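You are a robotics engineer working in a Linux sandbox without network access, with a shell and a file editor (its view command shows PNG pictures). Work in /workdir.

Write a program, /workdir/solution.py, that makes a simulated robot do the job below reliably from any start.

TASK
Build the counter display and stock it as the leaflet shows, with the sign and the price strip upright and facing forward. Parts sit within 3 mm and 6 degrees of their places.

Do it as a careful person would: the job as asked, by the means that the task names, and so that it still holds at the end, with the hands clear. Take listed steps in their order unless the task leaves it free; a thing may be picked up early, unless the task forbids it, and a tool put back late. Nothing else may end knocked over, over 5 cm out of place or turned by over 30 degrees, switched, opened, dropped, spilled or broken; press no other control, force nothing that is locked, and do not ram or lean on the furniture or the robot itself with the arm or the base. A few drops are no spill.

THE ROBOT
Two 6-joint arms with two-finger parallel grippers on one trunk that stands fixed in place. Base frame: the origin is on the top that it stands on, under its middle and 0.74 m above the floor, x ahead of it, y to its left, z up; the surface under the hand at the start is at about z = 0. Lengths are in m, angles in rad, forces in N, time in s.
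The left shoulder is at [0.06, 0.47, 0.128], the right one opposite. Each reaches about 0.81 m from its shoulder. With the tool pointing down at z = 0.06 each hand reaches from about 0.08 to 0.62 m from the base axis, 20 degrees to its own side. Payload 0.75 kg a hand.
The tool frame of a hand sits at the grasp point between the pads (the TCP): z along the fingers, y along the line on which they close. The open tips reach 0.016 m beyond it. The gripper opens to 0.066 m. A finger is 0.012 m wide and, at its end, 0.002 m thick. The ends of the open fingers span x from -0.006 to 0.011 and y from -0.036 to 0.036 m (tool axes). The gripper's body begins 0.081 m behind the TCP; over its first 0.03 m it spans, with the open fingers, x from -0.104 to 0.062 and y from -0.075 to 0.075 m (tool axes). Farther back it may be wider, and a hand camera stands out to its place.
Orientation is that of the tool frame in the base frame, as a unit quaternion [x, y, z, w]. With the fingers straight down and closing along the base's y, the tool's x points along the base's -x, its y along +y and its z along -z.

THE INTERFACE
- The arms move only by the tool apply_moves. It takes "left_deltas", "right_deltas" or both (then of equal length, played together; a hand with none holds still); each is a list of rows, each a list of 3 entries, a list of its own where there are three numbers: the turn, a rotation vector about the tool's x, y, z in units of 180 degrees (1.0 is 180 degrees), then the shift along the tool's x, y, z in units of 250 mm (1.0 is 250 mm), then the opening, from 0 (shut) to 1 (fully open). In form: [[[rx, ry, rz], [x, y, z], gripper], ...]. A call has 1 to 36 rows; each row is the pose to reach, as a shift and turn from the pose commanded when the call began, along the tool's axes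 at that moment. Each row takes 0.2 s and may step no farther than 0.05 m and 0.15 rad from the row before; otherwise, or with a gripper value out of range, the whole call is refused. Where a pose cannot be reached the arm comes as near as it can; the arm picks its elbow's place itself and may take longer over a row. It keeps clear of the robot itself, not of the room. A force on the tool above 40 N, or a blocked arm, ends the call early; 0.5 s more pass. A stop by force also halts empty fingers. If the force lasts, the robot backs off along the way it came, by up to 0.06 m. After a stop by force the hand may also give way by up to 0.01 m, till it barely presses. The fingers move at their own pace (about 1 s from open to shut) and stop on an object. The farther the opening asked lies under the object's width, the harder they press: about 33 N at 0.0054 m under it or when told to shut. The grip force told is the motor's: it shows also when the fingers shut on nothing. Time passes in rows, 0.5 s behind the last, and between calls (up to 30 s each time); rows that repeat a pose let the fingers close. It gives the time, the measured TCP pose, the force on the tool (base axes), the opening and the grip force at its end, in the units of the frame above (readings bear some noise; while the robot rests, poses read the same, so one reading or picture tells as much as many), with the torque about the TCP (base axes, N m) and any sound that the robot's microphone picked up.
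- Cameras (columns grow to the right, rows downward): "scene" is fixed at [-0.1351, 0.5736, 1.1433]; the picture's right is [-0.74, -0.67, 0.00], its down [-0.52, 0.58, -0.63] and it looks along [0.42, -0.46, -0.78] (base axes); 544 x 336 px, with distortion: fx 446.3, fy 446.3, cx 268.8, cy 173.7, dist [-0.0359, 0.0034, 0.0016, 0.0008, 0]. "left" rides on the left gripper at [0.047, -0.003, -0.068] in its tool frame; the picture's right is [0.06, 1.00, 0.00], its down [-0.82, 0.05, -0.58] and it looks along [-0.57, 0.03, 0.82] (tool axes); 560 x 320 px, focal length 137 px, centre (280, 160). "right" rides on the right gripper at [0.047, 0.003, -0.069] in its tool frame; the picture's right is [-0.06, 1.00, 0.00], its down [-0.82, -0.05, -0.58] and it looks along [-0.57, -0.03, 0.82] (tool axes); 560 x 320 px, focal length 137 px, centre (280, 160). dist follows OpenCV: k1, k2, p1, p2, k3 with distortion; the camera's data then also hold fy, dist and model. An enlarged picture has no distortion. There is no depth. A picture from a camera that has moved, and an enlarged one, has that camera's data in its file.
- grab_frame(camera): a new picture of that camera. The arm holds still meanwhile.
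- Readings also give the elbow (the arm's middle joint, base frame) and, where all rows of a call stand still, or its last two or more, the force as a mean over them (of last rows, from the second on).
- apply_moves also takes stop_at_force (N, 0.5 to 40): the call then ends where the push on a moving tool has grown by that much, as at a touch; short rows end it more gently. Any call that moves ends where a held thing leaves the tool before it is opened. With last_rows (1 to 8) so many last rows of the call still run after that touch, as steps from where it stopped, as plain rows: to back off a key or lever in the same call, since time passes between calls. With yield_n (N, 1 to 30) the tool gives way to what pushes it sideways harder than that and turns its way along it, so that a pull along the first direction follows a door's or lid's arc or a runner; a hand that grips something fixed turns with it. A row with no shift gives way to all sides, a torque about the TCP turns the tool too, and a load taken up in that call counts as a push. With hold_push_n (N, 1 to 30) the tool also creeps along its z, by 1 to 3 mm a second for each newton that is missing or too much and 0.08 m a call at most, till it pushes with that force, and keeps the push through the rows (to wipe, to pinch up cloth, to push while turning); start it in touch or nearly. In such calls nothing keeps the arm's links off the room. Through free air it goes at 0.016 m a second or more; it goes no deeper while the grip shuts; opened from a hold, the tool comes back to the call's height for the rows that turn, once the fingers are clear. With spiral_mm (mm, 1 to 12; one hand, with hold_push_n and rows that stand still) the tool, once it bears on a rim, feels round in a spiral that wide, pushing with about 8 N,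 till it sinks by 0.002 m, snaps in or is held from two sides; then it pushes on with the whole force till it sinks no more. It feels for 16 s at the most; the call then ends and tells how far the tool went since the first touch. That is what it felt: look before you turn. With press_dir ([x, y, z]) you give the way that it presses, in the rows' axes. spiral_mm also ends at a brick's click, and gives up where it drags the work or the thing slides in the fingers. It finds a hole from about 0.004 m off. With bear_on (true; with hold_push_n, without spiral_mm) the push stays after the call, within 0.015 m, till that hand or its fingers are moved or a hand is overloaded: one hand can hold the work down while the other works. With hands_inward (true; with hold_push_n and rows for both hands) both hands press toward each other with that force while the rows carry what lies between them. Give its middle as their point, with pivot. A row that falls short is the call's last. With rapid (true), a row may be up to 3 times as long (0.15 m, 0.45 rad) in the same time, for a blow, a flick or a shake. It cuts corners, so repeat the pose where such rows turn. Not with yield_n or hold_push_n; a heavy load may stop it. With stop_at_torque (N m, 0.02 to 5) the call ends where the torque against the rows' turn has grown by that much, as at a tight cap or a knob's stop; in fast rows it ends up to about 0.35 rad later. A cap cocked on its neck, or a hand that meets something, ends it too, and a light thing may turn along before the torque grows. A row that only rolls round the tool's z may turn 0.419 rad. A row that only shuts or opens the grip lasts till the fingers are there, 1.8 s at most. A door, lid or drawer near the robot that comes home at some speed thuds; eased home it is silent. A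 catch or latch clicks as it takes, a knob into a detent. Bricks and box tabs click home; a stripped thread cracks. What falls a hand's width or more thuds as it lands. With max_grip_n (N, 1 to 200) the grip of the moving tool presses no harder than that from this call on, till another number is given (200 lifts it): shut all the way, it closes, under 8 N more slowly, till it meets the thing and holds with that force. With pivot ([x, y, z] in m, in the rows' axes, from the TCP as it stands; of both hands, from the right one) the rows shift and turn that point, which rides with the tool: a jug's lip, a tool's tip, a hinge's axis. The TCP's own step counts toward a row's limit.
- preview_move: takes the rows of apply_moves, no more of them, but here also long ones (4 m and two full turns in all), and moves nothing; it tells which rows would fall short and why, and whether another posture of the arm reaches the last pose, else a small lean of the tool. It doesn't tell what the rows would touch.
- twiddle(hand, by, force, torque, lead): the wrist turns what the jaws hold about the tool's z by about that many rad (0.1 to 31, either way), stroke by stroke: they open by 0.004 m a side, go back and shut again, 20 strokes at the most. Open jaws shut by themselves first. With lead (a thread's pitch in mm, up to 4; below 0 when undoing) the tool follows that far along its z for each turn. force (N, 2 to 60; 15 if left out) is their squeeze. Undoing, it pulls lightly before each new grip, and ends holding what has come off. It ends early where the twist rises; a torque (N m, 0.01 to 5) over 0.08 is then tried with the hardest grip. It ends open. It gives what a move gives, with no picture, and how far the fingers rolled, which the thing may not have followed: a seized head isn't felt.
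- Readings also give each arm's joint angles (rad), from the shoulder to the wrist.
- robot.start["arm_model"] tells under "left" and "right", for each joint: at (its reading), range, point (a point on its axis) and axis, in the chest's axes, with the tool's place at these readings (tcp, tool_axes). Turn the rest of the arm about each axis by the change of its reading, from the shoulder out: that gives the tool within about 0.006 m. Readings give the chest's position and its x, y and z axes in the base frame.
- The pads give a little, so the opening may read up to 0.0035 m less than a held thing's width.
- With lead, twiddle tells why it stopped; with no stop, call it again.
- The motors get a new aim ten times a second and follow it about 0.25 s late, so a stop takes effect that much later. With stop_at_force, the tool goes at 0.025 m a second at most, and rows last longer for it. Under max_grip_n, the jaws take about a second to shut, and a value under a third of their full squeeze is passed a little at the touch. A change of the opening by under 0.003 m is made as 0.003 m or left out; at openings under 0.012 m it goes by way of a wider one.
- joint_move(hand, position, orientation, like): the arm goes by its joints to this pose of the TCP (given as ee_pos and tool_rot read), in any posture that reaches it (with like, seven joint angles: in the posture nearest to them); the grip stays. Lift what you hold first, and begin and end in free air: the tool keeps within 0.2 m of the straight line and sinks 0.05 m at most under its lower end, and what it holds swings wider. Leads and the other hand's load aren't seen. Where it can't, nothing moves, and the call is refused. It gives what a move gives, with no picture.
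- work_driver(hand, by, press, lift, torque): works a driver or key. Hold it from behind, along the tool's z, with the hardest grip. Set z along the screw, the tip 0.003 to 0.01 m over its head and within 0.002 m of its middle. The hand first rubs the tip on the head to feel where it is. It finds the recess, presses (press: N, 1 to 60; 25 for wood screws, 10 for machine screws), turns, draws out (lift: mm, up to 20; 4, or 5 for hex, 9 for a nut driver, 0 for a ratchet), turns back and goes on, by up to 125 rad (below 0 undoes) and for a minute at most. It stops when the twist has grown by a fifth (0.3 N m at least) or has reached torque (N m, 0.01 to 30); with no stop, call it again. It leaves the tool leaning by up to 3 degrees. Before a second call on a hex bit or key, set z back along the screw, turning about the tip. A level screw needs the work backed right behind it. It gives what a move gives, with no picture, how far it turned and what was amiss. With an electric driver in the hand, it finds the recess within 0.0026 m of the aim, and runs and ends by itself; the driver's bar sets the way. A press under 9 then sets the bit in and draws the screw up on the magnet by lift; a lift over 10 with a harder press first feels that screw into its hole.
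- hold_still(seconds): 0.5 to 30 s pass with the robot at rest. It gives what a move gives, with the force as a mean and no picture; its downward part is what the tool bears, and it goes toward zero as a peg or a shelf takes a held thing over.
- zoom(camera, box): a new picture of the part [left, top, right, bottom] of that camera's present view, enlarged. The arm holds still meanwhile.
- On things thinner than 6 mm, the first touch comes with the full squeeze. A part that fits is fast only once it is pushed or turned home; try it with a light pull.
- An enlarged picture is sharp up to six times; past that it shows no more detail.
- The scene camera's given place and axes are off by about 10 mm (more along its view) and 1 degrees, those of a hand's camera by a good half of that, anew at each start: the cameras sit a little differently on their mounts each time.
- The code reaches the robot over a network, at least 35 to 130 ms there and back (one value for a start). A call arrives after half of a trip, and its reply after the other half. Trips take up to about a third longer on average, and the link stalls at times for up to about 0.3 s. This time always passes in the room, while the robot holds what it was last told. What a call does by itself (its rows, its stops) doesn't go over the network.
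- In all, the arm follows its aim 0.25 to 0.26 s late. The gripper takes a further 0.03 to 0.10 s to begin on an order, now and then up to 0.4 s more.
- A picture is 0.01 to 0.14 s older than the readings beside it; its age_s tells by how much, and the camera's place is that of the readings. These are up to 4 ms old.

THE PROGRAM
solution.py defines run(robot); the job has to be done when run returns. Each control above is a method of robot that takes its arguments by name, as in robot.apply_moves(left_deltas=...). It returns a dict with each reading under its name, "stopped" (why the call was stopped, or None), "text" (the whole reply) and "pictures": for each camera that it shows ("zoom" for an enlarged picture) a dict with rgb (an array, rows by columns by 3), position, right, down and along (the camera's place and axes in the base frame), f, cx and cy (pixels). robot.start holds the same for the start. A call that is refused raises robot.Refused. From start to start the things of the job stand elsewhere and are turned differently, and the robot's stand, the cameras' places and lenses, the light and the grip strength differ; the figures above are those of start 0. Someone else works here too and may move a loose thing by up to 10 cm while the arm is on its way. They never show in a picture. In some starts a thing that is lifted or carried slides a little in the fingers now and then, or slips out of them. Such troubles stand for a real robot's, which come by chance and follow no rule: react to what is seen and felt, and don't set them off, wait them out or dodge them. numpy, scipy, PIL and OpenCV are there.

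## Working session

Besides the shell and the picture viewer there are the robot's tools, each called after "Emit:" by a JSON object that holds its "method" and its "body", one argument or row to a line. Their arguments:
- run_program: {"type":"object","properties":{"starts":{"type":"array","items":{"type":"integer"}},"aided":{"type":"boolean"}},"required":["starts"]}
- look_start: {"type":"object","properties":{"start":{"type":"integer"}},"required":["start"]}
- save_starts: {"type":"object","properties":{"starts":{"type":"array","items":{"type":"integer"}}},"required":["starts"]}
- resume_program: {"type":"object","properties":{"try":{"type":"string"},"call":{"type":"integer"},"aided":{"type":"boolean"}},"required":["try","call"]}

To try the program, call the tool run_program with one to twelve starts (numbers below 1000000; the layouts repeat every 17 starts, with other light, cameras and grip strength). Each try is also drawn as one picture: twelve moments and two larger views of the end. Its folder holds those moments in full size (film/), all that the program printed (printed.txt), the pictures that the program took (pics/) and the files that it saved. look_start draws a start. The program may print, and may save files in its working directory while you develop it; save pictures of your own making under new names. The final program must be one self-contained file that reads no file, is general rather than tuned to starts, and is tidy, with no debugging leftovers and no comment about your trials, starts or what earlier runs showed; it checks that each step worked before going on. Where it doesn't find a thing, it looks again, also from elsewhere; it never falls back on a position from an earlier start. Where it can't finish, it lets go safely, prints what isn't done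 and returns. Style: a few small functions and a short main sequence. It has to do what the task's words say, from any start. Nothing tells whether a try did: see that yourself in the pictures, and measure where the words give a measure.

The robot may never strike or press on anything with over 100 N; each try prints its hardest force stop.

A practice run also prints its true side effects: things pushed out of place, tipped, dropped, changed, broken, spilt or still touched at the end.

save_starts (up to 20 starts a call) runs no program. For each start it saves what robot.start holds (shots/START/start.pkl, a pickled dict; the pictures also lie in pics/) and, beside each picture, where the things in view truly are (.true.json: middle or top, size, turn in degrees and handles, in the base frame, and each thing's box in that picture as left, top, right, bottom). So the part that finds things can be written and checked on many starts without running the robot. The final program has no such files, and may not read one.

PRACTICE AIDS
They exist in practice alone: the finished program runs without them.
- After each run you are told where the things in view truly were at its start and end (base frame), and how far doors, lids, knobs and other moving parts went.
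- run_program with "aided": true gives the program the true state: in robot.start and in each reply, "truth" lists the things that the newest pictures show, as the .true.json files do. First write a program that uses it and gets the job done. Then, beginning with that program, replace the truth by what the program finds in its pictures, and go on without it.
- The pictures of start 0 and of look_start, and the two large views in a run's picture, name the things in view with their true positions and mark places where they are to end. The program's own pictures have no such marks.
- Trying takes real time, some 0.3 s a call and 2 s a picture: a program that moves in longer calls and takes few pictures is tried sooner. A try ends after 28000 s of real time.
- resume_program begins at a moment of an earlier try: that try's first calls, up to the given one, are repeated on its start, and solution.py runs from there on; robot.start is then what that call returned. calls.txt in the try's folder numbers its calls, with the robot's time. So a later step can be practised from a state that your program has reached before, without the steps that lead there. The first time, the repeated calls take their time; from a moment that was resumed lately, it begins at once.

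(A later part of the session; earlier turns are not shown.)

```bash
cd /workdir && cat src/3_vision.py src/4_arm.py
```

```text
# ---------------------------------------------------------------- seeing

# hue (degrees) and its spread, least and most chroma, in white-balanced log colour
COLOURS = {'brown': (-39, 11, 0.2, 0.62), 'wood': (-60, 11, 0.18, 0.75), 'blue': (133, 18, 0.3, 9),
           'yellow': (-82, 11, 0.42, 9), 'green': (-141, 9, 0.4, 9), 'lime': (-131, 8, 0.45, 9),
           'orange': (-50, 11, 0.58, 9), 'red': (-3, 15, 0.5, 9), 'teal': (177, 15, 0.35, 9),
           'purple': (62, 18, 0.35, 9), 'bottle': (-17, 18, 0.07, 0.45)}
FRAME = np.array([560, 320])


def soft(x):
    return 0.5 + 0.5 * np.tanh(x)


def log_colour(rgb):
    r, g, b = np.moveaxis(np.log(cv2.GaussianBlur(rgb.astype(np.float32), (0, 0), 0.6) + 4), -1, 0)
    return np.stack([r - g, b - g, (r + g + b) / 3], -1)


def table_colour(rgb):
    pixels = log_colour(rgb).reshape(-1, 3)
    grey = pixels[(norm(pixels[:, :2], axis=1) < 0.25) & (pixels[:, 2] > 4.3)]
    return np.median(grey[grey[:, 2] > np.percentile(grey[:, 2], 30)], 0)


def sample(image, uv):
    u, v = np.moveaxis((uv - 0.5).astype(np.float32), -1, 0)
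    return cv2.remap(image, u, v, cv2.INTER_LINEAR, borderMode=cv2.BORDER_REPLICATE)


def cast(bodies, camera, rays):
    """Where rays first meet the bodies: the depth, the colour, and whether that is a top face."""
    depth, colours, top = np.full(len(rays), np.inf), np.full(len(rays), '', object), np.zeros(len(rays), bool)
    for body in bodies:
        A = inv(body.T) @ camera
        eye, ways = A[:3, 3], rays @ A[:3, :3].T
        near = np.flatnonzero(norm(np.cross(body.shape.centre - eye, ways), axis=1) < body.shape.radius * norm(ways, axis=1))
        for planes, colour, hollow in body.shape.parts if len(near) else ():
            rate = ways[near] @ planes[:, :3].T + 1e-12
            t = -(planes[:, :3] @ eye + planes[:, 3]) / rate
            entries = np.where(rate < 0, t, 0)
            entry = entries.max(1)
            hit = (entry > 0) & (entry < np.where(rate < 0, np.inf, t).min(1)) & (entry < depth[near])
            depth[near[hit]], colours[near[hit]] = entry[hit], colour
            top[near[hit]] = (planes[entries[hit].argmax(1), 2] > 0.9) & (not hollow)
    return depth, colours, top


def hidden(eye, points, balls):
    """Which points lie behind one of the balls (x, y, z, radius)."""
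    length = norm(points - eye, axis=1, keepdims=True)
    to = balls[:, :3] - eye
    along = (points - eye) / length @ to.T
    return (((to ** 2).sum(1) - along ** 2 < (balls[:, 3] + 1.5 * MM) ** 2) & (along > 0) & (along < length)).any(1)


class View:
    """A picture, its camera (a body) and the balls that stand for the robot's parts in it."""

    def __init__(self, picture, camera, white, balls):
        self.rgb, self.camera, self.white, self.balls = picture['rgb'], camera, white, balls
        self.f, self.centre = picture['f'], np.array([picture['cx'], picture['cy']])
        self.maps = {}

    def likeness(self, colour):
        """How much each pixel looks like that colour, from 0 to 1; 'light' gives the log brightness."""
        if colour not in self.maps:
            a, b, light = np.moveaxis(log_colour(self.rgb) - self.white, -1, 0)
            chroma = np.hypot(a, b)
            if colour == 'light':
                like = light
            elif colour == 'white':
                like = soft((0.13 - chroma) / 0.04) * np.clip((light + 0.9) / 0.6, 0, 1) * (0.5 + 0.5 * soft(light / 0.12))
            elif colour == 'pale':
                around = cv2.medianBlur(np.clip(light * 100 + 128, 0, 255).astype(np.uint8), 41) / 100 - 1.28
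                like = soft((0.13 - chroma) / 0.04) * soft((light - around - 0.08) / 0.05)
            else:
                hue, width, least, most = COLOURS[colour]
                off = (np.arctan2(b, a) / DEG - hue + 180) % 360 - 180
                like = soft((chroma / least - 1) * 4) * soft((1 - chroma / most) * 8) / (1 + (off / width) ** 4)
                like *= soft((-0.6 - light) / 0.2) if colour == 'bottle' else soft((light + 2.3) / 0.3)
            self.maps[colour] = like.astype(np.float32)
        return self.maps[colour]

    def project(self, points):
        """Pixels, depths and whether they are in the picture."""
        seen = apply(inv(self.camera.T), points)
        uv = self.centre + self.f * seen[..., :2] / np.maximum(seen[..., 2:], 1e-3)
        return uv, seen[..., 2], (seen[..., 2] > 0.02) & (uv > 3).all(-1) & (uv < FRAME - 3).all(-1)

    def shows(self, points, bodies):
        """Which of the points neither the robot nor the bodies hide."""
        _, depth, shown = self.project(points)
        nearest = cast(bodies, self.camera.T, apply(inv(self.camera.T), points) / depth[:, None])[0]
        return shown & (nearest > depth - 3 * MM) & ~hidden(self.camera.T[:3, 3], points, self.balls)

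    def outline(self, body, bodies):
        """The body's edge points that should show, with their normals and what lies to either side."""
        points = apply(body.T, body.shape.points)
        uv, depth, shown = self.project(points)
        along = self.project(points + 1e-4 * body.shape.tangents @ body.T[:3, :3].T)[0] - uv
        shown &= norm(along, axis=1) > 0.25e-4 * self.f / np.maximum(depth, 1e-3)
        index = np.flatnonzero(shown)
        index = index[~hidden(self.camera.T[:3, 3], points[index], self.balls)]
        uv, depth, along = uv[index], depth[index], along[index]
        normal = along[:, ::-1] * [-1, 1] / norm(along, axis=1, keepdims=True)
        beside = np.vstack([uv + step * normal for step in (-0.05, 0.05, -2, 2)])
        rays = np.c_[(beside - self.centre) / self.f, np.ones(len(beside))]
        far, colour, top = (x.reshape(4, -1) for x in cast(bodies, self.camera.T, rays))
        keep = (np.abs(np.minimum(far[0], far[1]) - depth) < 0.7 * MM) & ((colour[0] != colour[1]) | (top[0] != top[1]))
        keep &= (colour[:2] == colour[2:]).all(0) & (top[:2] == top[2:]).all(0) & (colour[:2] != None).all(0)
        return index[keep], uv[keep], normal[keep], colour[:2, keep], top[0, keep]

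    def edges(self, body, bodies, reach):
        """Seeks each expected edge point within reach (m): the points found, their pixels and normals, the number sought."""
        index, uv, normal, colour, top = self.outline(body, bodies)
        if not len(index):
            return np.zeros((0, 3)), uv, normal, 0
        reach = np.clip(reach * self.f / np.median(self.project(apply(body.T, body.shape.points[index]))[1]), 1.5, 60)
        steps = np.arange(-reach - 3, reach + 3.01, 0.5)
        grid = uv[:, None] + steps[:, None] * normal[:, None]
        rgb = self.rgb.astype(np.float32)
        profile = sum(sample(rgb, grid + k * normal[:, None, ::-1] * [1, -1]) for k in (-1, 0, 1)) / 3
        slope = norm(profile[:, 3:-1] + profile[:, 4:] - profile[:, 1:-3] - profile[:, :-4], axis=-1)[:, 2:-2] / 2
        side = sample(self.likeness('light'), grid) * ((colour[0] == colour[1]) * np.where(top, 3, -3))[:, None]
        for name in set(colour.ravel()) - {''}:
            side += sample(self.likeness(name), grid) * (1.0 * (colour[0] == name) - (colour[1] == name))[:, None]
        change = np.minimum(side[:, :-10] - side[:, 10:], 1)
        before, here, after, steps = slope[:, :-2], slope[:, 1:-1], slope[:, 2:], steps[5:-5]
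        score = ((here >= before) & (here > after) & (here > 4) & (change > 0.2)) * change * np.sqrt(here)
        score *= np.exp(-(steps / reach) ** 2)
        rows = np.flatnonzero(score.max(1) > 0)
        best = rows, score[rows].argmax(1)
        offset = steps[best[1]] + 0.25 * (before - after)[best] / (before - 2 * here + after)[best]
        return body.shape.points[index[rows]], uv[rows] + offset[:, None] * normal[rows], normal[rows], len(index)


def fit(views, free, sought, bodies, reaches=(6, 4, 2.5, 1.5, 1)):
    """Moves the free bodies and cameras (each with its spread) till the edges of the sought bodies lie on those
    in the pictures. Gives the share of each sought body's edges that was found, and the covariance."""
    block = {body: slice(6 * k, 6 * k + 6) for k, body in enumerate(free)}
    prior = np.diag(1 / np.concatenate(list(free.values())) ** 2)
    moved = np.zeros(len(prior))
    for reach in reaches:
        matches = [(view, body, *view.edges(body, bodies, reach * MM)) for view in views for body in sought]
        for _ in range(4):
            H, g, tally = prior.copy(), prior @ moved, {body: np.array([4, 8]) for body in sought}
            for view, body, points, pixels, normal, count in matches:
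                points = apply(body.T, points)
                uv, depth, _ = view.project(points)
                miss = ((uv - pixels) * normal).sum(1)
                pull = np.c_[normal * view.f, -((uv - view.centre) * normal).sum(1)] / depth[:, None] @ view.camera.T[:3, :3].T
                J = np.zeros((len(miss), len(prior)))
                for owner, sign in ((view.camera, -1), (body, 1), (body.parent, 1)):
                    if owner in block:
                        own = sign * pull @ owner.T[:3, :3]
                        J[:, block[owner]] = np.c_[own, np.cross(apply(inv(owner.T), points), own)]
                scale = np.maximum(0.6, reach * MM * view.f / depth / 3)
                weight = 1 / (scale * (1 + (miss / scale) ** 2)) ** 2
                H, g = H + J.T @ (weight[:, None] * J), g + J.T @ (weight * miss)
                tally[body] += (np.abs(miss) < 1.3 * scale).sum(), count
            step = -np.linalg.solve(H, g)
            moved += step
            for body in free:
                body.local = body.local @ twist(step[block[body]])
    return {body: found / count for body, (found, count) in tally.items()}, inv(H)


CELL = 4 * MM
TABLE = np.stack(np.meshgrid(np.arange(-0.06, 0.74, CELL), np.arange(-0.7, 0.62, CELL), 0, indexing='ij'), -1)[:, :, 0]


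def search(shape, rests, views):
    """Poses on the table at which the pictures show the shape's colours, the likeliest first, with their scores."""
    coarse = np.moveaxis(np.mgrid[2:320:4, 2:560:4][::-1], 0, -1).reshape(-1, 2)
    clear = []
    for view in views:
        ends = apply(view.camera.T, np.c_[(coarse - view.centre) / view.f, np.ones(len(coarse))])
        clear.append((~hidden(view.camera.T[:3, 3], ends, view.balls)).reshape(80, 140).astype(np.float32))
    maps = {}

    def evidence(colour, level):
        if (colour, level) not in maps:
            total, weight = 0, 0.3
            for view, mask in zip(views, clear):
                uv, depth, shown = view.project(TABLE + [0, 0, level * CELL])
                trust = shown * sample(mask, uv / 4) * (0.3 / np.maximum(depth, 0.2))
                total, weight = total + trust * sample(view.likeness(colour.replace('white', 'pale')), uv), weight + trust
            maps[colour, level] = (total / weight).astype(np.float32)
        return maps[colour, level]

    scores = np.zeros((len(rests), *TABLE.shape[:2]), np.float32)
    for score, rest in zip(scores, rests):
        for point, colour, sign in shape.probes:
            x, y, z = np.round(apply(rest, point) / CELL).astype(int)
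            score += sign * np.roll(evidence(colour, max(z, 0)), (-x, -y), (0, 1)) * 2 / len(shape.probes)
    best, found = scores.max(0), []
    for _ in range(8):
        cell = np.unravel_index(best.argmax(), best.shape)
        found.append((pose(TABLE[cell]) @ rests[scores[:, cell[0], cell[1]].argmax()], best[cell]))
        best[norm(TABLE - TABLE[cell], axis=-1) < 0.025] = -1
    return found


# ---------------------------------------------------------------- the arms

UPPER_ARM, FOREARM, HAND, OPEN = np.array([0.05955, 0, 0.3]), 0.3, 0.1997, 0.066
LIMITS = np.array([[-1.3, -1.7, 0.55, -2.95, 0.35, -2.95], [1.32, 1.12, 2.95, 2.95, 2.08, 2.95]])
ERRORS = np.r_[np.full(6, 0.03), spread(np.array([40, 40, 6]), np.array([0.6, 0.6, 4])), spread(np.array([7, 7, 12]), 0.6)]


def finger_balls():
    """Balls that fill one finger: x, y from its inner face, z, radius (mm)."""
    balls = []
    for z in (14.5, 11, 7, 2, -4, -11, -20, -31, -44, -60, -76):
        back = min(16 - z, 71)
        inner, outer, wide = 0.25 + 0.095 * back, 1.85 + 0.41 * back, 5 + 0.32 * back
        radius = max(1.2, (outer - inner) / 2)
        balls += [(2.7 - 0.04 * back + x, outer - radius, z, radius) for x in np.linspace(radius - wide, wide - radius, 4)]
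    return np.array(balls) * MM


FINGER = finger_balls()
GRIPPER = MM * np.array([(x, y, -106, 31) for x in (-18, 10) for y in (-54, -18, 18, 54)] + [
    (52, 0, -86, 24), (30, 0, -112, 28), (-96, 0, -123, 42), (-58, 0, -123, 36), (0, 0, -150, 48), (0, 0, -190, 48)])


def hand_balls(T, width):
    fingers = [(FINGER + [0, width / 2, 0, 0]) * [1, sign, 1, 1] for sign in (1, -1)]
    balls = np.vstack([*fingers, GRIPPER])
    return np.c_[apply(T, balls[:, :3]), balls[:, 3]]


def allowed(q):
    return (q > LIMITS[0]).all() and (q < LIMITS[1]).all()


def camera_pose(picture):
    U, _, V = np.linalg.svd(np.stack([picture['right'], picture['down'], picture['along']], 1))
    return pose(picture['position'], U @ V)


class Arm:
    """One arm: its geometry with the errors found by calibration, and moves that allow for the joints' friction."""

    def __init__(self, robot, name):
        self.robot, self.name, self.sign = robot, name, 1 if name == 'right' else -1
        model, picture = robot.start['arm_model'][name], robot.start['pictures'][name]
        self.shoulder = np.array(model['point'][1]) + [0, 0, robot.start['chest position'][2]]
        self.mount = inv(self.forward(np.delete(model['at'], 2))) @ camera_pose(picture)
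        self.white, self.focal = table_colour(picture['rgb'][:160]), picture['f']
        self.lag = np.array([[-2, 2, -2, -3, -2, -2], [2, 38, 13, 4, 4, 4]]) * 1e-3
        self.sightings, self.opening, self.in_step, self.base = [], OPEN, False, Body(None)
        self.set_errors(np.zeros(18))
        self.read(robot.start)
        self.aim = self.q.copy()

    def set_errors(self, errors):
        self.errors, self.offsets = errors, errors[:6]
        self.base.local, self.eye = twist(errors[6:12]), self.mount @ twist(errors[12:])

    def forward(self, q):
        swing = rz(self.sign * q[0])
        forearm = swing @ ry(q[1] + q[2])
        R = forearm @ rz(self.sign * q[3]) @ ry(q[4]) @ rz(self.sign * q[5])
        return pose(self.shoulder + swing @ ry(q[1]) @ UPPER_ARM + FOREARM * forearm[:, 2] + HAND * R[:, 2], R)

    def tool(self, q):
        return self.base.T @ self.forward(q + self.offsets)

    @property
    def T(self):
        return self.tool(self.q)

    def joints(self, T):
        """The joint readings at which the tool truly has this pose; the elbow straightens if it is too far."""
        T = inv(self.base.T) @ T
        wrist, upper = T[:3, 3] - HAND * T[:3, 2] - self.shoulder, norm(UPPER_ARM)
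        swing, crook = np.arctan2(wrist[1], wrist[0]), np.arctan2(UPPER_ARM[0], UPPER_ARM[2])
        bend = np.arccos(np.clip((wrist @ wrist - upper ** 2 - FOREARM ** 2) / (2 * upper * FOREARM), -1, 1))
        lift = np.arctan2(norm(wrist[:2]), wrist[2]) - np.arctan2(FOREARM * np.sin(bend), upper + FOREARM * np.cos(bend))
        M = (rz(swing) @ ry(lift + bend)).T @ T[:3, :3]
        return np.array([self.sign * swing, lift - crook, bend + crook, self.sign * np.arctan2(M[1, 2], M[0, 2]),
                         np.arccos(np.clip(M[2, 2], -1, 1)), self.sign * np.arctan2(M[2, 1], -M[2, 0])]) - self.offsets

    def balls(self, q, width):
        T = self.tool(q)
        shoulder, elbow = apply(self.base.T, [self.shoulder, self.shoulder + rz(self.sign * q[0]) @ ry(q[1]) @ UPPER_ARM])
        links = np.vstack([np.linspace(T[:3, 3] - HAND * T[:3, 2], elbow, 7), np.linspace(elbow, shoulder, 6)[1:4]])
        return np.vstack([hand_balls(T, width), np.c_[links, np.full(len(links), 0.048)]])

    def refined(self, q, T, turn_error):
        """The rounded joint readings, made finer by a tool pose that was read with them."""
        def gap(q):
            return untwist(inv(T) @ self.forward(q)) / spread(0.1, turn_error)
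        J = np.stack([(gap(q + 1e-6 * e) - gap(q)) / 1e-6 for e in np.eye(6)], 1)
        return q - np.linalg.solve(J.T @ J + np.eye(6) / 5e-4 ** 2, J.T @ gap(q))

    def read(self, reply):
        T = pose(reply[self.name + '_ee_pos'], Rotation.from_quat(reply[self.name + '_tool_rot']).as_matrix())
        self.q = self.refined(np.delete(reply[self.name + '_joint angles'], 2), T, 0.06)
        self.width = reply[self.name + '_grip_width']

    def trail(self, q):
        """By how much the joints stay behind their aim, going up and going down; the shoulder's grows with the reach."""
        reach = norm((self.forward(q) @ [0, 0, -HAND / 2, 1])[:2] - self.shoulder[:2])
        return self.lag + np.outer([0.02, 0.075], np.eye(6)[1]) * (reach - 0.5)

    def get_in_step(self):
        """Makes the robot's commanded pose the one that is reckoned with here (in free air only)."""
        T = self.forward(self.aim)
        try:
            self.read(self.robot.joint_move(hand=self.name, position=T[:3, 3].tolist(), like=np.insert(self.aim, 2, 0).tolist(),
                                            orientation=Rotation.from_matrix(T[:3, :3]).as_quat().tolist()))
            self.in_step = True
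        except self.robot.Refused:
            pass

    def send(self, aims, **options):
        for first in range(0, len(aims), 36):
            part, back = aims[first:first + 36], inv(self.forward(self.aim))
            steps = [untwist(back @ self.forward(q)) for q in part]
            rows = [[(x[3:] / np.pi).tolist(), (x[:3] / 0.25).tolist(), self.opening / OPEN] for x in steps]
            reply = self.robot.apply_moves(**{self.name + '_deltas': rows}, **options)
            self.read(reply)
            self.aim = part[-1]
            if reply['stopped'] or 'out of reach' in reply['text']:
                self.aim, self.in_step = self.q - self.trail(self.q).mean(0), False
                print('!', [v for k, v in reply.items() if 'reach' in k], self.q, part[-1])  #dev
                raise Trouble(f'the {self.name} arm was stopped: {reply["stopped"] or "out of reach"}')

    def follow(self, path, free=True):
        """Goes through these joint readings, aiming past each by what the joints trail; learns that in free air."""
        aims, at, aim, way, run = [], self.q, self.aim, np.zeros(6), np.zeros(6)
        for q in path:
            moves, sign = np.abs(q - at) > 6e-4, np.sign(q - at)
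            run = np.where(moves, run * (sign == way) + np.abs(q - at), run)
            aim = np.where(moves, q - np.where(sign > 0, *self.trail(q)), aim)
            at, way = np.where(moves, q, at), np.where(moves, sign, way)
            aims.append(aim)
        self.send(aims + aims[-1:])
        DEV.setdefault('moves', []).append(dict(arm=self.name, q=self.q, aim=self.aim, way=way, run=run, want=path[-1], free=free, held=self.opening == 0))  #dev
        for j in np.flatnonzero(run > 0.008) if free else ():
            back = int(way[j] < 0)
            self.lag[back, j] += (0.5 if j in (1, 2) else 0.2) * (self.q[j] - self.aim[j] - self.trail(self.q)[back, j])

    def line(self, A, B, step=0.02):
        x = untwist(inv(A) @ B)
        count = int(max(norm(x[:3]) / step, norm(x[3:]) / 0.08)) + 1
        return [self.joints(A @ twist(x * (k + 1) / count)) for k in range(count)]

    def swing(self, a, b, step=0.028):
        """The straight way between two postures, in even steps of the tool."""
        share = np.linspace(0, 1, 13)
        tools = [self.forward(a + (b - a) * s) for s in share]
        moves = [untwist(inv(A) @ B) for A, B in zip(tools, tools[1:])]
        length = np.cumsum([0] + [max(norm(x[:3]) / step, norm(x[3:]) / 0.09, 1e-6) for x in moves])
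        return [a + (b - a) * s for s in np.interp(np.linspace(0, length[-1], int(length[-1]) + 2)[1:], length, share)]

    def go(self, T, step=0.02, free=True):
        self.follow(self.line(self.T, T, step), free)

    def settle(self, T):
        for _ in range(3):
            if norm((self.T - T)[:3, 3]) > 1.3 * MM:
                self.go(T)

    def jaws(self, opening):
        self.opening = float(np.clip(opening, 0, OPEN))
        self.send([self.aim])

    def rise(self, height):
        path = list(itertools.takewhile(allowed, self.line(self.T, raised(self.T, height), 0.01)))
        if path:
            self.follow(path)

    def calibrate(self, camera, covariance):
        """Adds a sighting of the camera's pose, and fits the joints' offsets, the arm's base and the camera's mount
        to all of them but one that is far off."""
        def misses(errors):
            self.set_errors(errors)
            seen = [weight @ untwist(inv(self.tool(q) @ self.eye) @ T) for q, T, weight in self.sightings]
            return np.concatenate([errors / ERRORS, *seen])

        weight = np.linalg.cholesky(inv(covariance + np.diag(spread(0.4, 0.12) ** 2))).T
        self.sightings.append((self.q, camera, weight))
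        solution = least_squares(misses, self.errors, x_scale=ERRORS, loss='soft_l1', f_scale=2)
        off = norm(misses(solution.x)[18:].reshape(-1, 6), axis=1)
        print('  off', off.round(1))  #dev
        if len(off) > 5 and off.max() > 12:
            del self.sightings[off.argmax()]
```

```bash
cd /workdir && cat src/5_things.py src/6_cell.py
```

```text
# ---------------------------------------------------------------- the parts and how to hold them

PINCH = np.array([2.7, 0, 10]) * MM
Grasp = namedtuple('Grasp', 'T width cost')


def pinches(width, points, azimuths, tilts):
    """Grasps, in a thing's axes, that pinch it at one of the points (mm); the first point is the best."""
    grasps = []
    for point, azimuth, tilt in itertools.product(np.array(points) * MM, azimuths, tilts):
        T = pose(point, lean(azimuth, tilt)) @ pose(-PINCH)
        grasps.append(Grasp(T, width * MM, 1.2 * (1 + T[2, 2]) + 0.3 * (tilt > 0) + 8 * norm(point - np.array(points[0]) * MM)))
    return grasps


def yaws(degrees):
    return [pose(turn=rz(a * DEG)) for a in degrees]


def resting(shape, degrees, turn=np.eye(3), level=0):
    """Poses in which the shape, so turned, rests at that level (mm) with its middle over the origin."""
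    T = pose(turn=turn) @ pose(-shape.centre)
    return [yaw @ raised(T, level * MM - apply(T, shape.points)[:, 2].min()) for yaw in yaws(degrees)]


class Thing(Body):
    """A part of the display. Its seat is in the plinth's axes. It comes to it from `ahead` in front and sinks in by
    `depth`, the last `drop` by itself (all in mm). It may rest in each of the groups of poses; `alike` are the
    turns that leave it the same."""

    def __init__(self, name, shape, seat, depth, grasps, rests, alike=(0,), supports=(), drop=0, ahead=0):
        super().__init__(None, shape)
        self.name, self.seat, self.supports = name, pose(np.array(seat) * MM), supports
        self.depth, self.drop, self.ahead = depth * MM, drop * MM, ahead * MM
        self.grasps, self.rests, self.alike, self.round = grasps, rests, yaws(alike), len(alike) > 2
        self.found, self.done, self.troubles = False, False, 0
        self.home = self.grip = None


def parts_of_display():
    """The parts in the order of the leaflet's steps."""
    tilts, all_round, square = range(-60, 61, 10), range(0, 360, 10), np.arange(-9, 10, 3)

    def side(name, y):
        grasps = pinches(6, [(8, 0, 60), (-3, 0, 50), (-20, 0, 28)], (0, 180), range(-70, 71, 10))
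        rests = [resting(SIDE, 90 + square, level=4)] + [resting(SIDE, range(0, 360, 6), rx(a * DEG)) for a in (90, -90)]
        return Thing(f'{name} side', SIDE, (15, y, 6), 14, grasps, rests)

    def board(colour, well, x, z):
        shape, grasps = board_shape(colour, well), pinches(48, [(0, 0, 10.5)], (90,), range(-40, 41, 5))
        rests = [resting(shape, range(0, 180, 3))]
        return Thing(f'{colour} board', shape, (x, 0, z), 13, grasps, rests, (0, 180), sides, ahead=8)

    def plate(name, shape, seat, depth, points, **more):
        rests = [resting(shape, square, level=4), resting(shape, range(0, 180, 3), ry(90 * DEG))]
        return Thing(name, shape, seat, depth, pinches(4, points, (90, 270), tilts), rests, **more)

    def good(name, shape, seat, width, height, shelf, ahead):
        rests = [resting(shape, (0,)), resting(shape, all_round, ry(90 * DEG))]
        return Thing(name, shape, seat, 9, pinches(width, [(0, 0, height)], (0,), tilts), rests, all_round, [shelf], ahead=ahead)

    sides = [side('right', -105), side('left', 105)]
    white, green = board('white', 19, -25, 42), board('green', 16, 25, 82)
    return [*sides, white, green,
            plate('price strip', STRIP, (-64, 0, 6), 14, [(0, 0, 34), (0, 30, 34)], drop=7, ahead=3),
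            plate('sign', SIGN, (61, 0, 110), 40, [(0, y, 76) for y in (0, 25, 50, 75)], supports=sides),
            *[good('spray', SPRAY, (25, y, 87), 30, 28, green, 0) for y in WELLS],
            *[good(f'{colour} jar', jar_shape(colour), (-25, y, 47), 36, 25, white, 3)
              for colour, y in zip(('red', 'orange', 'teal', 'purple'), WELLS)]]


# ---------------------------------------------------------------- moving about and looking

class Obstacles:
    """What an arm has to keep clear of: the table, bodies, and the balls of the other arm."""

    def __init__(self, bodies, balls=np.array([[0, 0, -1, 0]])):
        parts = [planes @ inv(body.T) for body in bodies for planes, _, hollow in body.shape.parts if not hollow]
        self.planes, self.firsts, self.balls = np.vstack(parts), np.cumsum([0] + [len(p) for p in parts[:-1]]), balls

    def gaps(self, points):
        return np.maximum.reduceat(points @ self.planes[:, :3].T + self.planes[:, 3], self.firsts, 1).min(1)

    def gap(self, balls):
        centres = balls[:, :3]
        robot = (cdist(centres, self.balls[:, :3]) - self.balls[:, 3]).min(1) - 0.01
        return (np.minimum(np.minimum(self.gaps(centres), robot), centres[:, 2]) - balls[:, 3]).min()


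def strain(q):
    """How awkward a posture is: a nearly straight elbow, or joints near their ends."""
    room = np.minimum(q - LIMITS[0], LIMITS[1] - q) / [0.06, 0.1, 0.1, 0.3, 0.25, 0.3]
    return 4 * max(0, 1.0 - q[2]) ** 2 + 0.5 * (np.maximum(0, 1 - room) ** 2).sum()


def route(arm, start, goal, clear, roomy):
    """Postures from start to goal with clear ways between them: two trees grow toward each other."""
    def link(tree, q):
        nearest = sorted(tree, key=lambda way: len(way) + norm(way[-1] - q))[:4]
        return next((way + [q] for way in nearest if clear(way[-1], q)), None)

    if clear(start, goal):
        return [start, goal]
    trees = [[start]], [[goal]]
    for attempt in range(1500):
        reach = 0.03 + attempt * 2e-4
        between = arm.tool(start + (goal - start) * np.clip(RANDOM.uniform(-0.3, 1.3), 0, 1))
        aside = twist(RANDOM.normal(0, np.repeat([reach / 2, reach * 2], 3)))
        q = arm.joints(raised(between, RANDOM.uniform(0, 4 * reach)) @ aside)
        if roomy(q):
            links = [link(tree, q) for tree in trees]
            if all(links):
                return links[0] + links[1][-2::-1]
            for tree, way in zip(trees, links):
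                tree += [way] * bool(way)
    raise Trouble(f'there is no clear way for the {arm.name} arm')


class Cell:
    """The robot and what is known of the table."""

    def __init__(self, robot):
        self.robot, self.arms = robot, [Arm(robot, 'left'), Arm(robot, 'right')]
        self.plinth, self.things = Body(None, PLINTH), parts_of_display()
        self.fixtures, self.unseen = {}, True

    def other(self, arm):
        return self.arms[arm is self.arms[0]]

    def held_by(self, arm):
        return [thing for thing in self.things if thing.parent is arm]

    def bodies(self):
        return [body for body in (self.plinth, *self.things) if body.local is not None]

    def obstacles(self, arm, alone=False, without=None):
        """The other arm counts with room to go up and down, unless it will be out of the way."""
        bodies = [body for body in self.bodies() if body.parent is not arm and body is not without]
        bodies += list(self.fixtures.values()) + [Body(self.plinth.T, UNSEEN)] * self.unseen
        balls = self.other(arm).balls(self.other(arm).q, self.other(arm).width)
        swept = np.vstack([balls + [0, 0, z, 0] for z in (-0.025, 0.035)])
        return Obstacles(bodies) if alone else Obstacles(bodies, swept)

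    def travel(self, arm, T):
        """Takes the tool and what it holds to a pose, by the joints and round what is in the way."""
        if not arm.in_step:
            arm.get_in_step()
        start, goal, obstacles = arm.q, arm.joints(T), self.obstacles(arm)
        load = np.vstack([np.zeros((0, 3))] + [apply(t.local, t.shape.points[::7]) for t in self.held_by(arm)])

        def gap(q):
            carried = np.c_[apply(arm.tool(q), load), np.zeros(len(load))]
            return obstacles.gap(np.vstack([arm.balls(q, arm.width), carried]))

        def clear(a, b):
            for q in RANDOM.permutation(arm.swing(a, b, 0.012)[:-1]):
                away = norm(arm.tool(q)[:3, 3] - ends, axis=1)
                if gap(q) < min(0.02, *(rooms + 0.1 * away)) or not (allowed(q) or away.min() < 0.03):
                    return False
            return True

        ends, rooms = np.array([arm.T[:3, 3], T[:3, 3]]), np.array([gap(start), gap(goal)]) - 1.5 * MM
        way = route(arm, start, goal, clear, lambda q: allowed(q) and gap(q) > 0.025)
        arm.follow([q for a, b in zip(way, way[1:]) for q in arm.swing(a, b)])
        arm.get_in_step()

    def park(self, arm):
        T = pose((0.27, -0.5 * arm.sign, 0.34 if self.held_by(arm) else 0.24), lean(0, 10))
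        if norm(arm.T[:3, 3] - T[:3, 3]) > 0.02:
            self.travel(arm, T)

    def robot_balls(self, arm, q):
        """The robot's parts that can hide something from this arm's camera."""
        other = self.other(arm)
        return np.vstack([hand_balls(arm.tool(q), arm.width)[:2 * len(FINGER)], other.balls(other.q, other.width)])

    def look(self, arm, points=None, camera=None):
        """A picture from the arm's camera, enlarged round the points if there are any."""
        if points is None:
            picture = self.robot.grab_frame(camera=arm.name)['pictures'][arm.name]
        else:
            seen = apply(inv(arm.T @ arm.eye), points)
            uv = np.clip(FRAME / 2 + arm.focal * seen[:, :2] / np.maximum(seen[:, 2:], 0.01), 0, FRAME)
            half = FRAME / 2 * np.clip(((np.ptp(uv, axis=0) + 14) / FRAME).max(), 1 / 5, 1)
            middle = np.clip((uv.min(0) + uv.max(0)) / 2, half, FRAME - half)
            corners = np.r_[middle - half, middle + half].tolist()
            picture = self.robot.zoom(camera=arm.name, box=corners)['pictures']['zoom']
        arm.q = arm.refined(arm.q, camera_pose(picture) @ inv(arm.mount), 0.012)
        return View(picture, camera or Body(arm.T @ arm.eye), arm.white, self.robot_balls(arm, arm.q))

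    def viewpoints(self, arm, targets, distances, tilts, count):
        """Random free poses of the tool whose camera sees a target just beside the fingertips, with their views."""
        obstacles = self.obstacles(arm)
        blank = {'rgb': np.zeros((*FRAME[::-1], 3), np.uint8), 'f': arm.focal, 'cx': FRAME[0] / 2, 'cy': FRAME[1] / 2}
        for target in RANDOM.choice(targets, count):
            R = lean(RANDOM.uniform(0, 360), RANDOM.uniform(*tilts), RANDOM.uniform(-180, 180))
            T = pose(target - R @ (arm.eye[:3, 3] + np.array([-0.15, 0, 0.99]) * RANDOM.uniform(*distances)), R)
            q = arm.joints(T)
            if allowed(q) and strain(q) < 0.6 and obstacles.gap(arm.balls(q, OPEN)) > 0.022:
                yield T, View(blank, Body(T @ arm.eye), arm.white, self.robot_balls(arm, q))

    def visit(self, arm, choices):
        """Goes to the best of the (score, pose) choices to which there is a way."""
        for _, T in sorted(choices, key=lambda choice: -choice[0])[:4]:
            try:
                return self.travel(arm, T)
            except Trouble as trouble:
                print('visit', trouble)  #dev
                continue
        raise Trouble(f'the {arm.name} arm finds no place to look from')


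# ---------------------------------------------------------------- getting to know the table

ON_TABLE = spread(np.array([10, 10, 0.3]), np.array([0.1, 0.1, 5]))
LOOSE, CAMERA = spread(1, 0.8), spread(1.5, 0.4)
PLINTH_RESTS = resting(PLINTH, range(-39, 40, 3))


class Surveyor(Cell):
    """Finds out where the cameras, the fingers and the parts are."""

    def find_plinth(self):
        """A first idea of where the plinth is, which also tells roughly where the leaflets stand."""
        for arm in self.arms * 4:
            T, score = search(PLINTH, PLINTH_RESTS, [self.look(arm)])[0]
            print('plinth', round(score, 2))  #dev
            if score > 0.3:
                break
            arm.go(raised(arm.T, 0.03) @ pose(turn=rz(0.25 * arm.sign)))
        else:
            raise Trouble('the plinth is not to be seen')
        self.plinth.put(T)
        self.fixtures = {'leaflet': Body(T @ pose((0.13, -0.36, 0)), LEAFLET), 'next': Body(T, NEIGHBOURS),
                         'leaflet end': Body(T @ pose((0.13, -0.27, 0)), LEAFLET),
                         'far leaflet': Body(T @ pose((0.15, 0.63, 0)), LEAFLET),
                         'pole': Body(np.eye(4), POLE, self.arms[0].base),
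                         **{arm.name: Body(pose(arm.shoulder * [1, 1, 0]), ARM_BASE, arm.base) for arm in self.arms}}

    def sight_plinth(self, arm):
        """From where the plinth shows, learns where the arm's camera is; gives how far off it was reckoned."""
        view = self.look(arm, self.plinth.points(9) if len(arm.sightings) > 3 else None)
        reckoned = view.camera.T
        for T in [self.plinth.T] + [T for T, _ in search(PLINTH, PLINTH_RESTS, [view])[:3]]:
            view.camera.put(self.plinth.T @ inv(T) @ reckoned)
            share, covariance = fit([view], {view.camera: spread(15, 4)}, [self.plinth], [self.plinth],
                                    (20, 14, 8, 4, 2, 2))
            print('cal', arm.name, round(share[self.plinth], 2), dev_gap(reckoned, view.camera.T))  #dev
            if share[self.plinth] > 0.72:
                arm.calibrate(view.camera.T, covariance)
                return norm((view.camera.T @ inv(reckoned) @ self.plinth.T - self.plinth.T)[:3, 3])
        return np.inf

    def calibrate(self, arm):
        """Looks at the plinth from many sides, till it shows where it is expected."""
        self.sight_plinth(arm)
        self.park(self.other(arm))
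        for _ in range(20):
            choices = []
            for T, view in self.viewpoints(arm, [self.plinth.T[:3, 3] + [0, 0, 0.02]], (0.2, 0.32), (0, 50), 500):
                q, shown = arm.joints(T), view.shows(self.plinth.points(25), [self.plinth]).mean()
                novelty = min([norm((q - seen) * [3, 2, 2, 1, 1, 0.5]) for seen, _, _ in arm.sightings] + [1.5])
                choices.append((shown ** 3 * novelty - 0.03 * norm(q - arm.q), T))
            self.visit(arm, choices)
            if self.sight_plinth(arm) < 4 * MM and len(arm.sightings) >= 9:
                return
        raise Trouble(f'the {arm.name} camera does not make out the plinth')

    def get_ready(self):
        for arm in self.arms:
            arm.sightings = []
        self.find_plinth()
        for arm in self.arms:
            self.calibrate(arm)

    def scan(self):
        """Pictures from places that together show all of the table."""
        def gain(view):
            near = np.minimum(1, 0.35 / norm(points - view.camera.T[:3, 3], axis=1))
            return view.shows(points, self.bodies()) * near ** 3

        points = TABLE[22:180:11, 30:290:11].reshape(-1, 3) + [0, 0, 0.02]
        seen, views, self.unseen = np.zeros(len(points)), [], True
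        for arm, count in zip(self.arms[::-1], (6, 4)):
            self.park(self.other(arm))
            for _ in range(0 if self.held_by(arm) else count):
                places = self.viewpoints(arm, points[points[:, 1] * arm.sign < 0.15], (0.28, 0.42), (0, 30), 500)
                self.visit(arm, [((gain(view) * 0.3 ** seen).sum(), T) for T, view in places])
                views.append(self.look(arm))
                seen += gain(views[-1])
        self.unseen = False
        return views

    def match(self, body, T, views):
        """Fits the body from that pose on; gives the share of its edges that the views show, and the pose."""
        body.put(T, body.parent)
        return fit(views, {body: ON_TABLE}, [body], self.bodies(), (9, 5, 3))[0][body], body.T

    def seek(self, body, rests, views, taken=()):
        """Finds the body where its colours show and no body that is already found stands."""
        before, best = body.local, (0, None)
        for group in rests:
            free = [T for T, score in search(body.shape, group, views) if score > 0.1 and not
                    (taken and Obstacles(taken).gaps(apply(T, body.shape.points[::9] * 0.9 + body.shape.centre * 0.1)).min() < 0)]
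            for T in free[:2]:
                best = max(best, self.match(body, T, views), key=lambda result: result[0])
                print('   seek', getattr(body, 'name', 'plinth'), round(best[0], 2), T[:3, 3].round(3))  #dev
                if best[0] > 0.6:
                    break
            if best[0] > 0.6:
                break
        body.local = best[1] if best[0] > 0.35 else before
        return best[0] > 0.35

    def survey(self):
        """Finds the plinth, the parts that are not yet in place, the rack and the leaflet."""
        views = self.scan()
        dev_survey(self, views)  #dev
        self.locate(views)
        dev_located(self, views)  #dev

    def locate(self, views):
        loose = [thing for thing in self.things if not thing.done and thing.parent not in self.arms]
        before = self.plinth.T
        if self.match(self.plinth, before, views)[0] < 0.3 and not self.seek(self.plinth, [PLINTH_RESTS], views):
            self.plinth.put(before)
            raise Trouble('the plinth is not where it was')
        for thing in loose:
            thing.found = thing.local is not None and self.match(thing, thing.T, views)[0] > 0.45
        for thing in loose:
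            if not thing.found:
                thing.put(None)
                thing.found = self.seek(thing, thing.rests, views, [self.plinth] + [t for t in self.things if t.found])
        found = [thing for thing in loose if thing.found]
        fit(views, {view.camera: CAMERA for view in views} | {thing: ON_TABLE / 3 for thing in found},
            [self.plinth, *found], self.bodies(), (4, 2))
        for shape in (SIDE, SPRAY):
            twins = [thing for thing in found if thing.shape is shape and thing.parent is None]
            for thing, T in zip(twins, sorted([twin.T for twin in twins], key=lambda T: 0.3 * T[0, 3] - T[1, 3])):
                thing.put(T)
        if 'rack' not in self.fixtures:
            self.fixtures['rack'] = Body(self.plinth.T @ pose((0, 0.285, 0)), RACK)
        T, score = search(LEAFLET, yaws(range(-10, 11, 2)), views)[0]
        if score > 0.2:
            self.fixtures['leaflet'] = self.fixtures['leaflet end'] = Body(T, LEAFLET)
```

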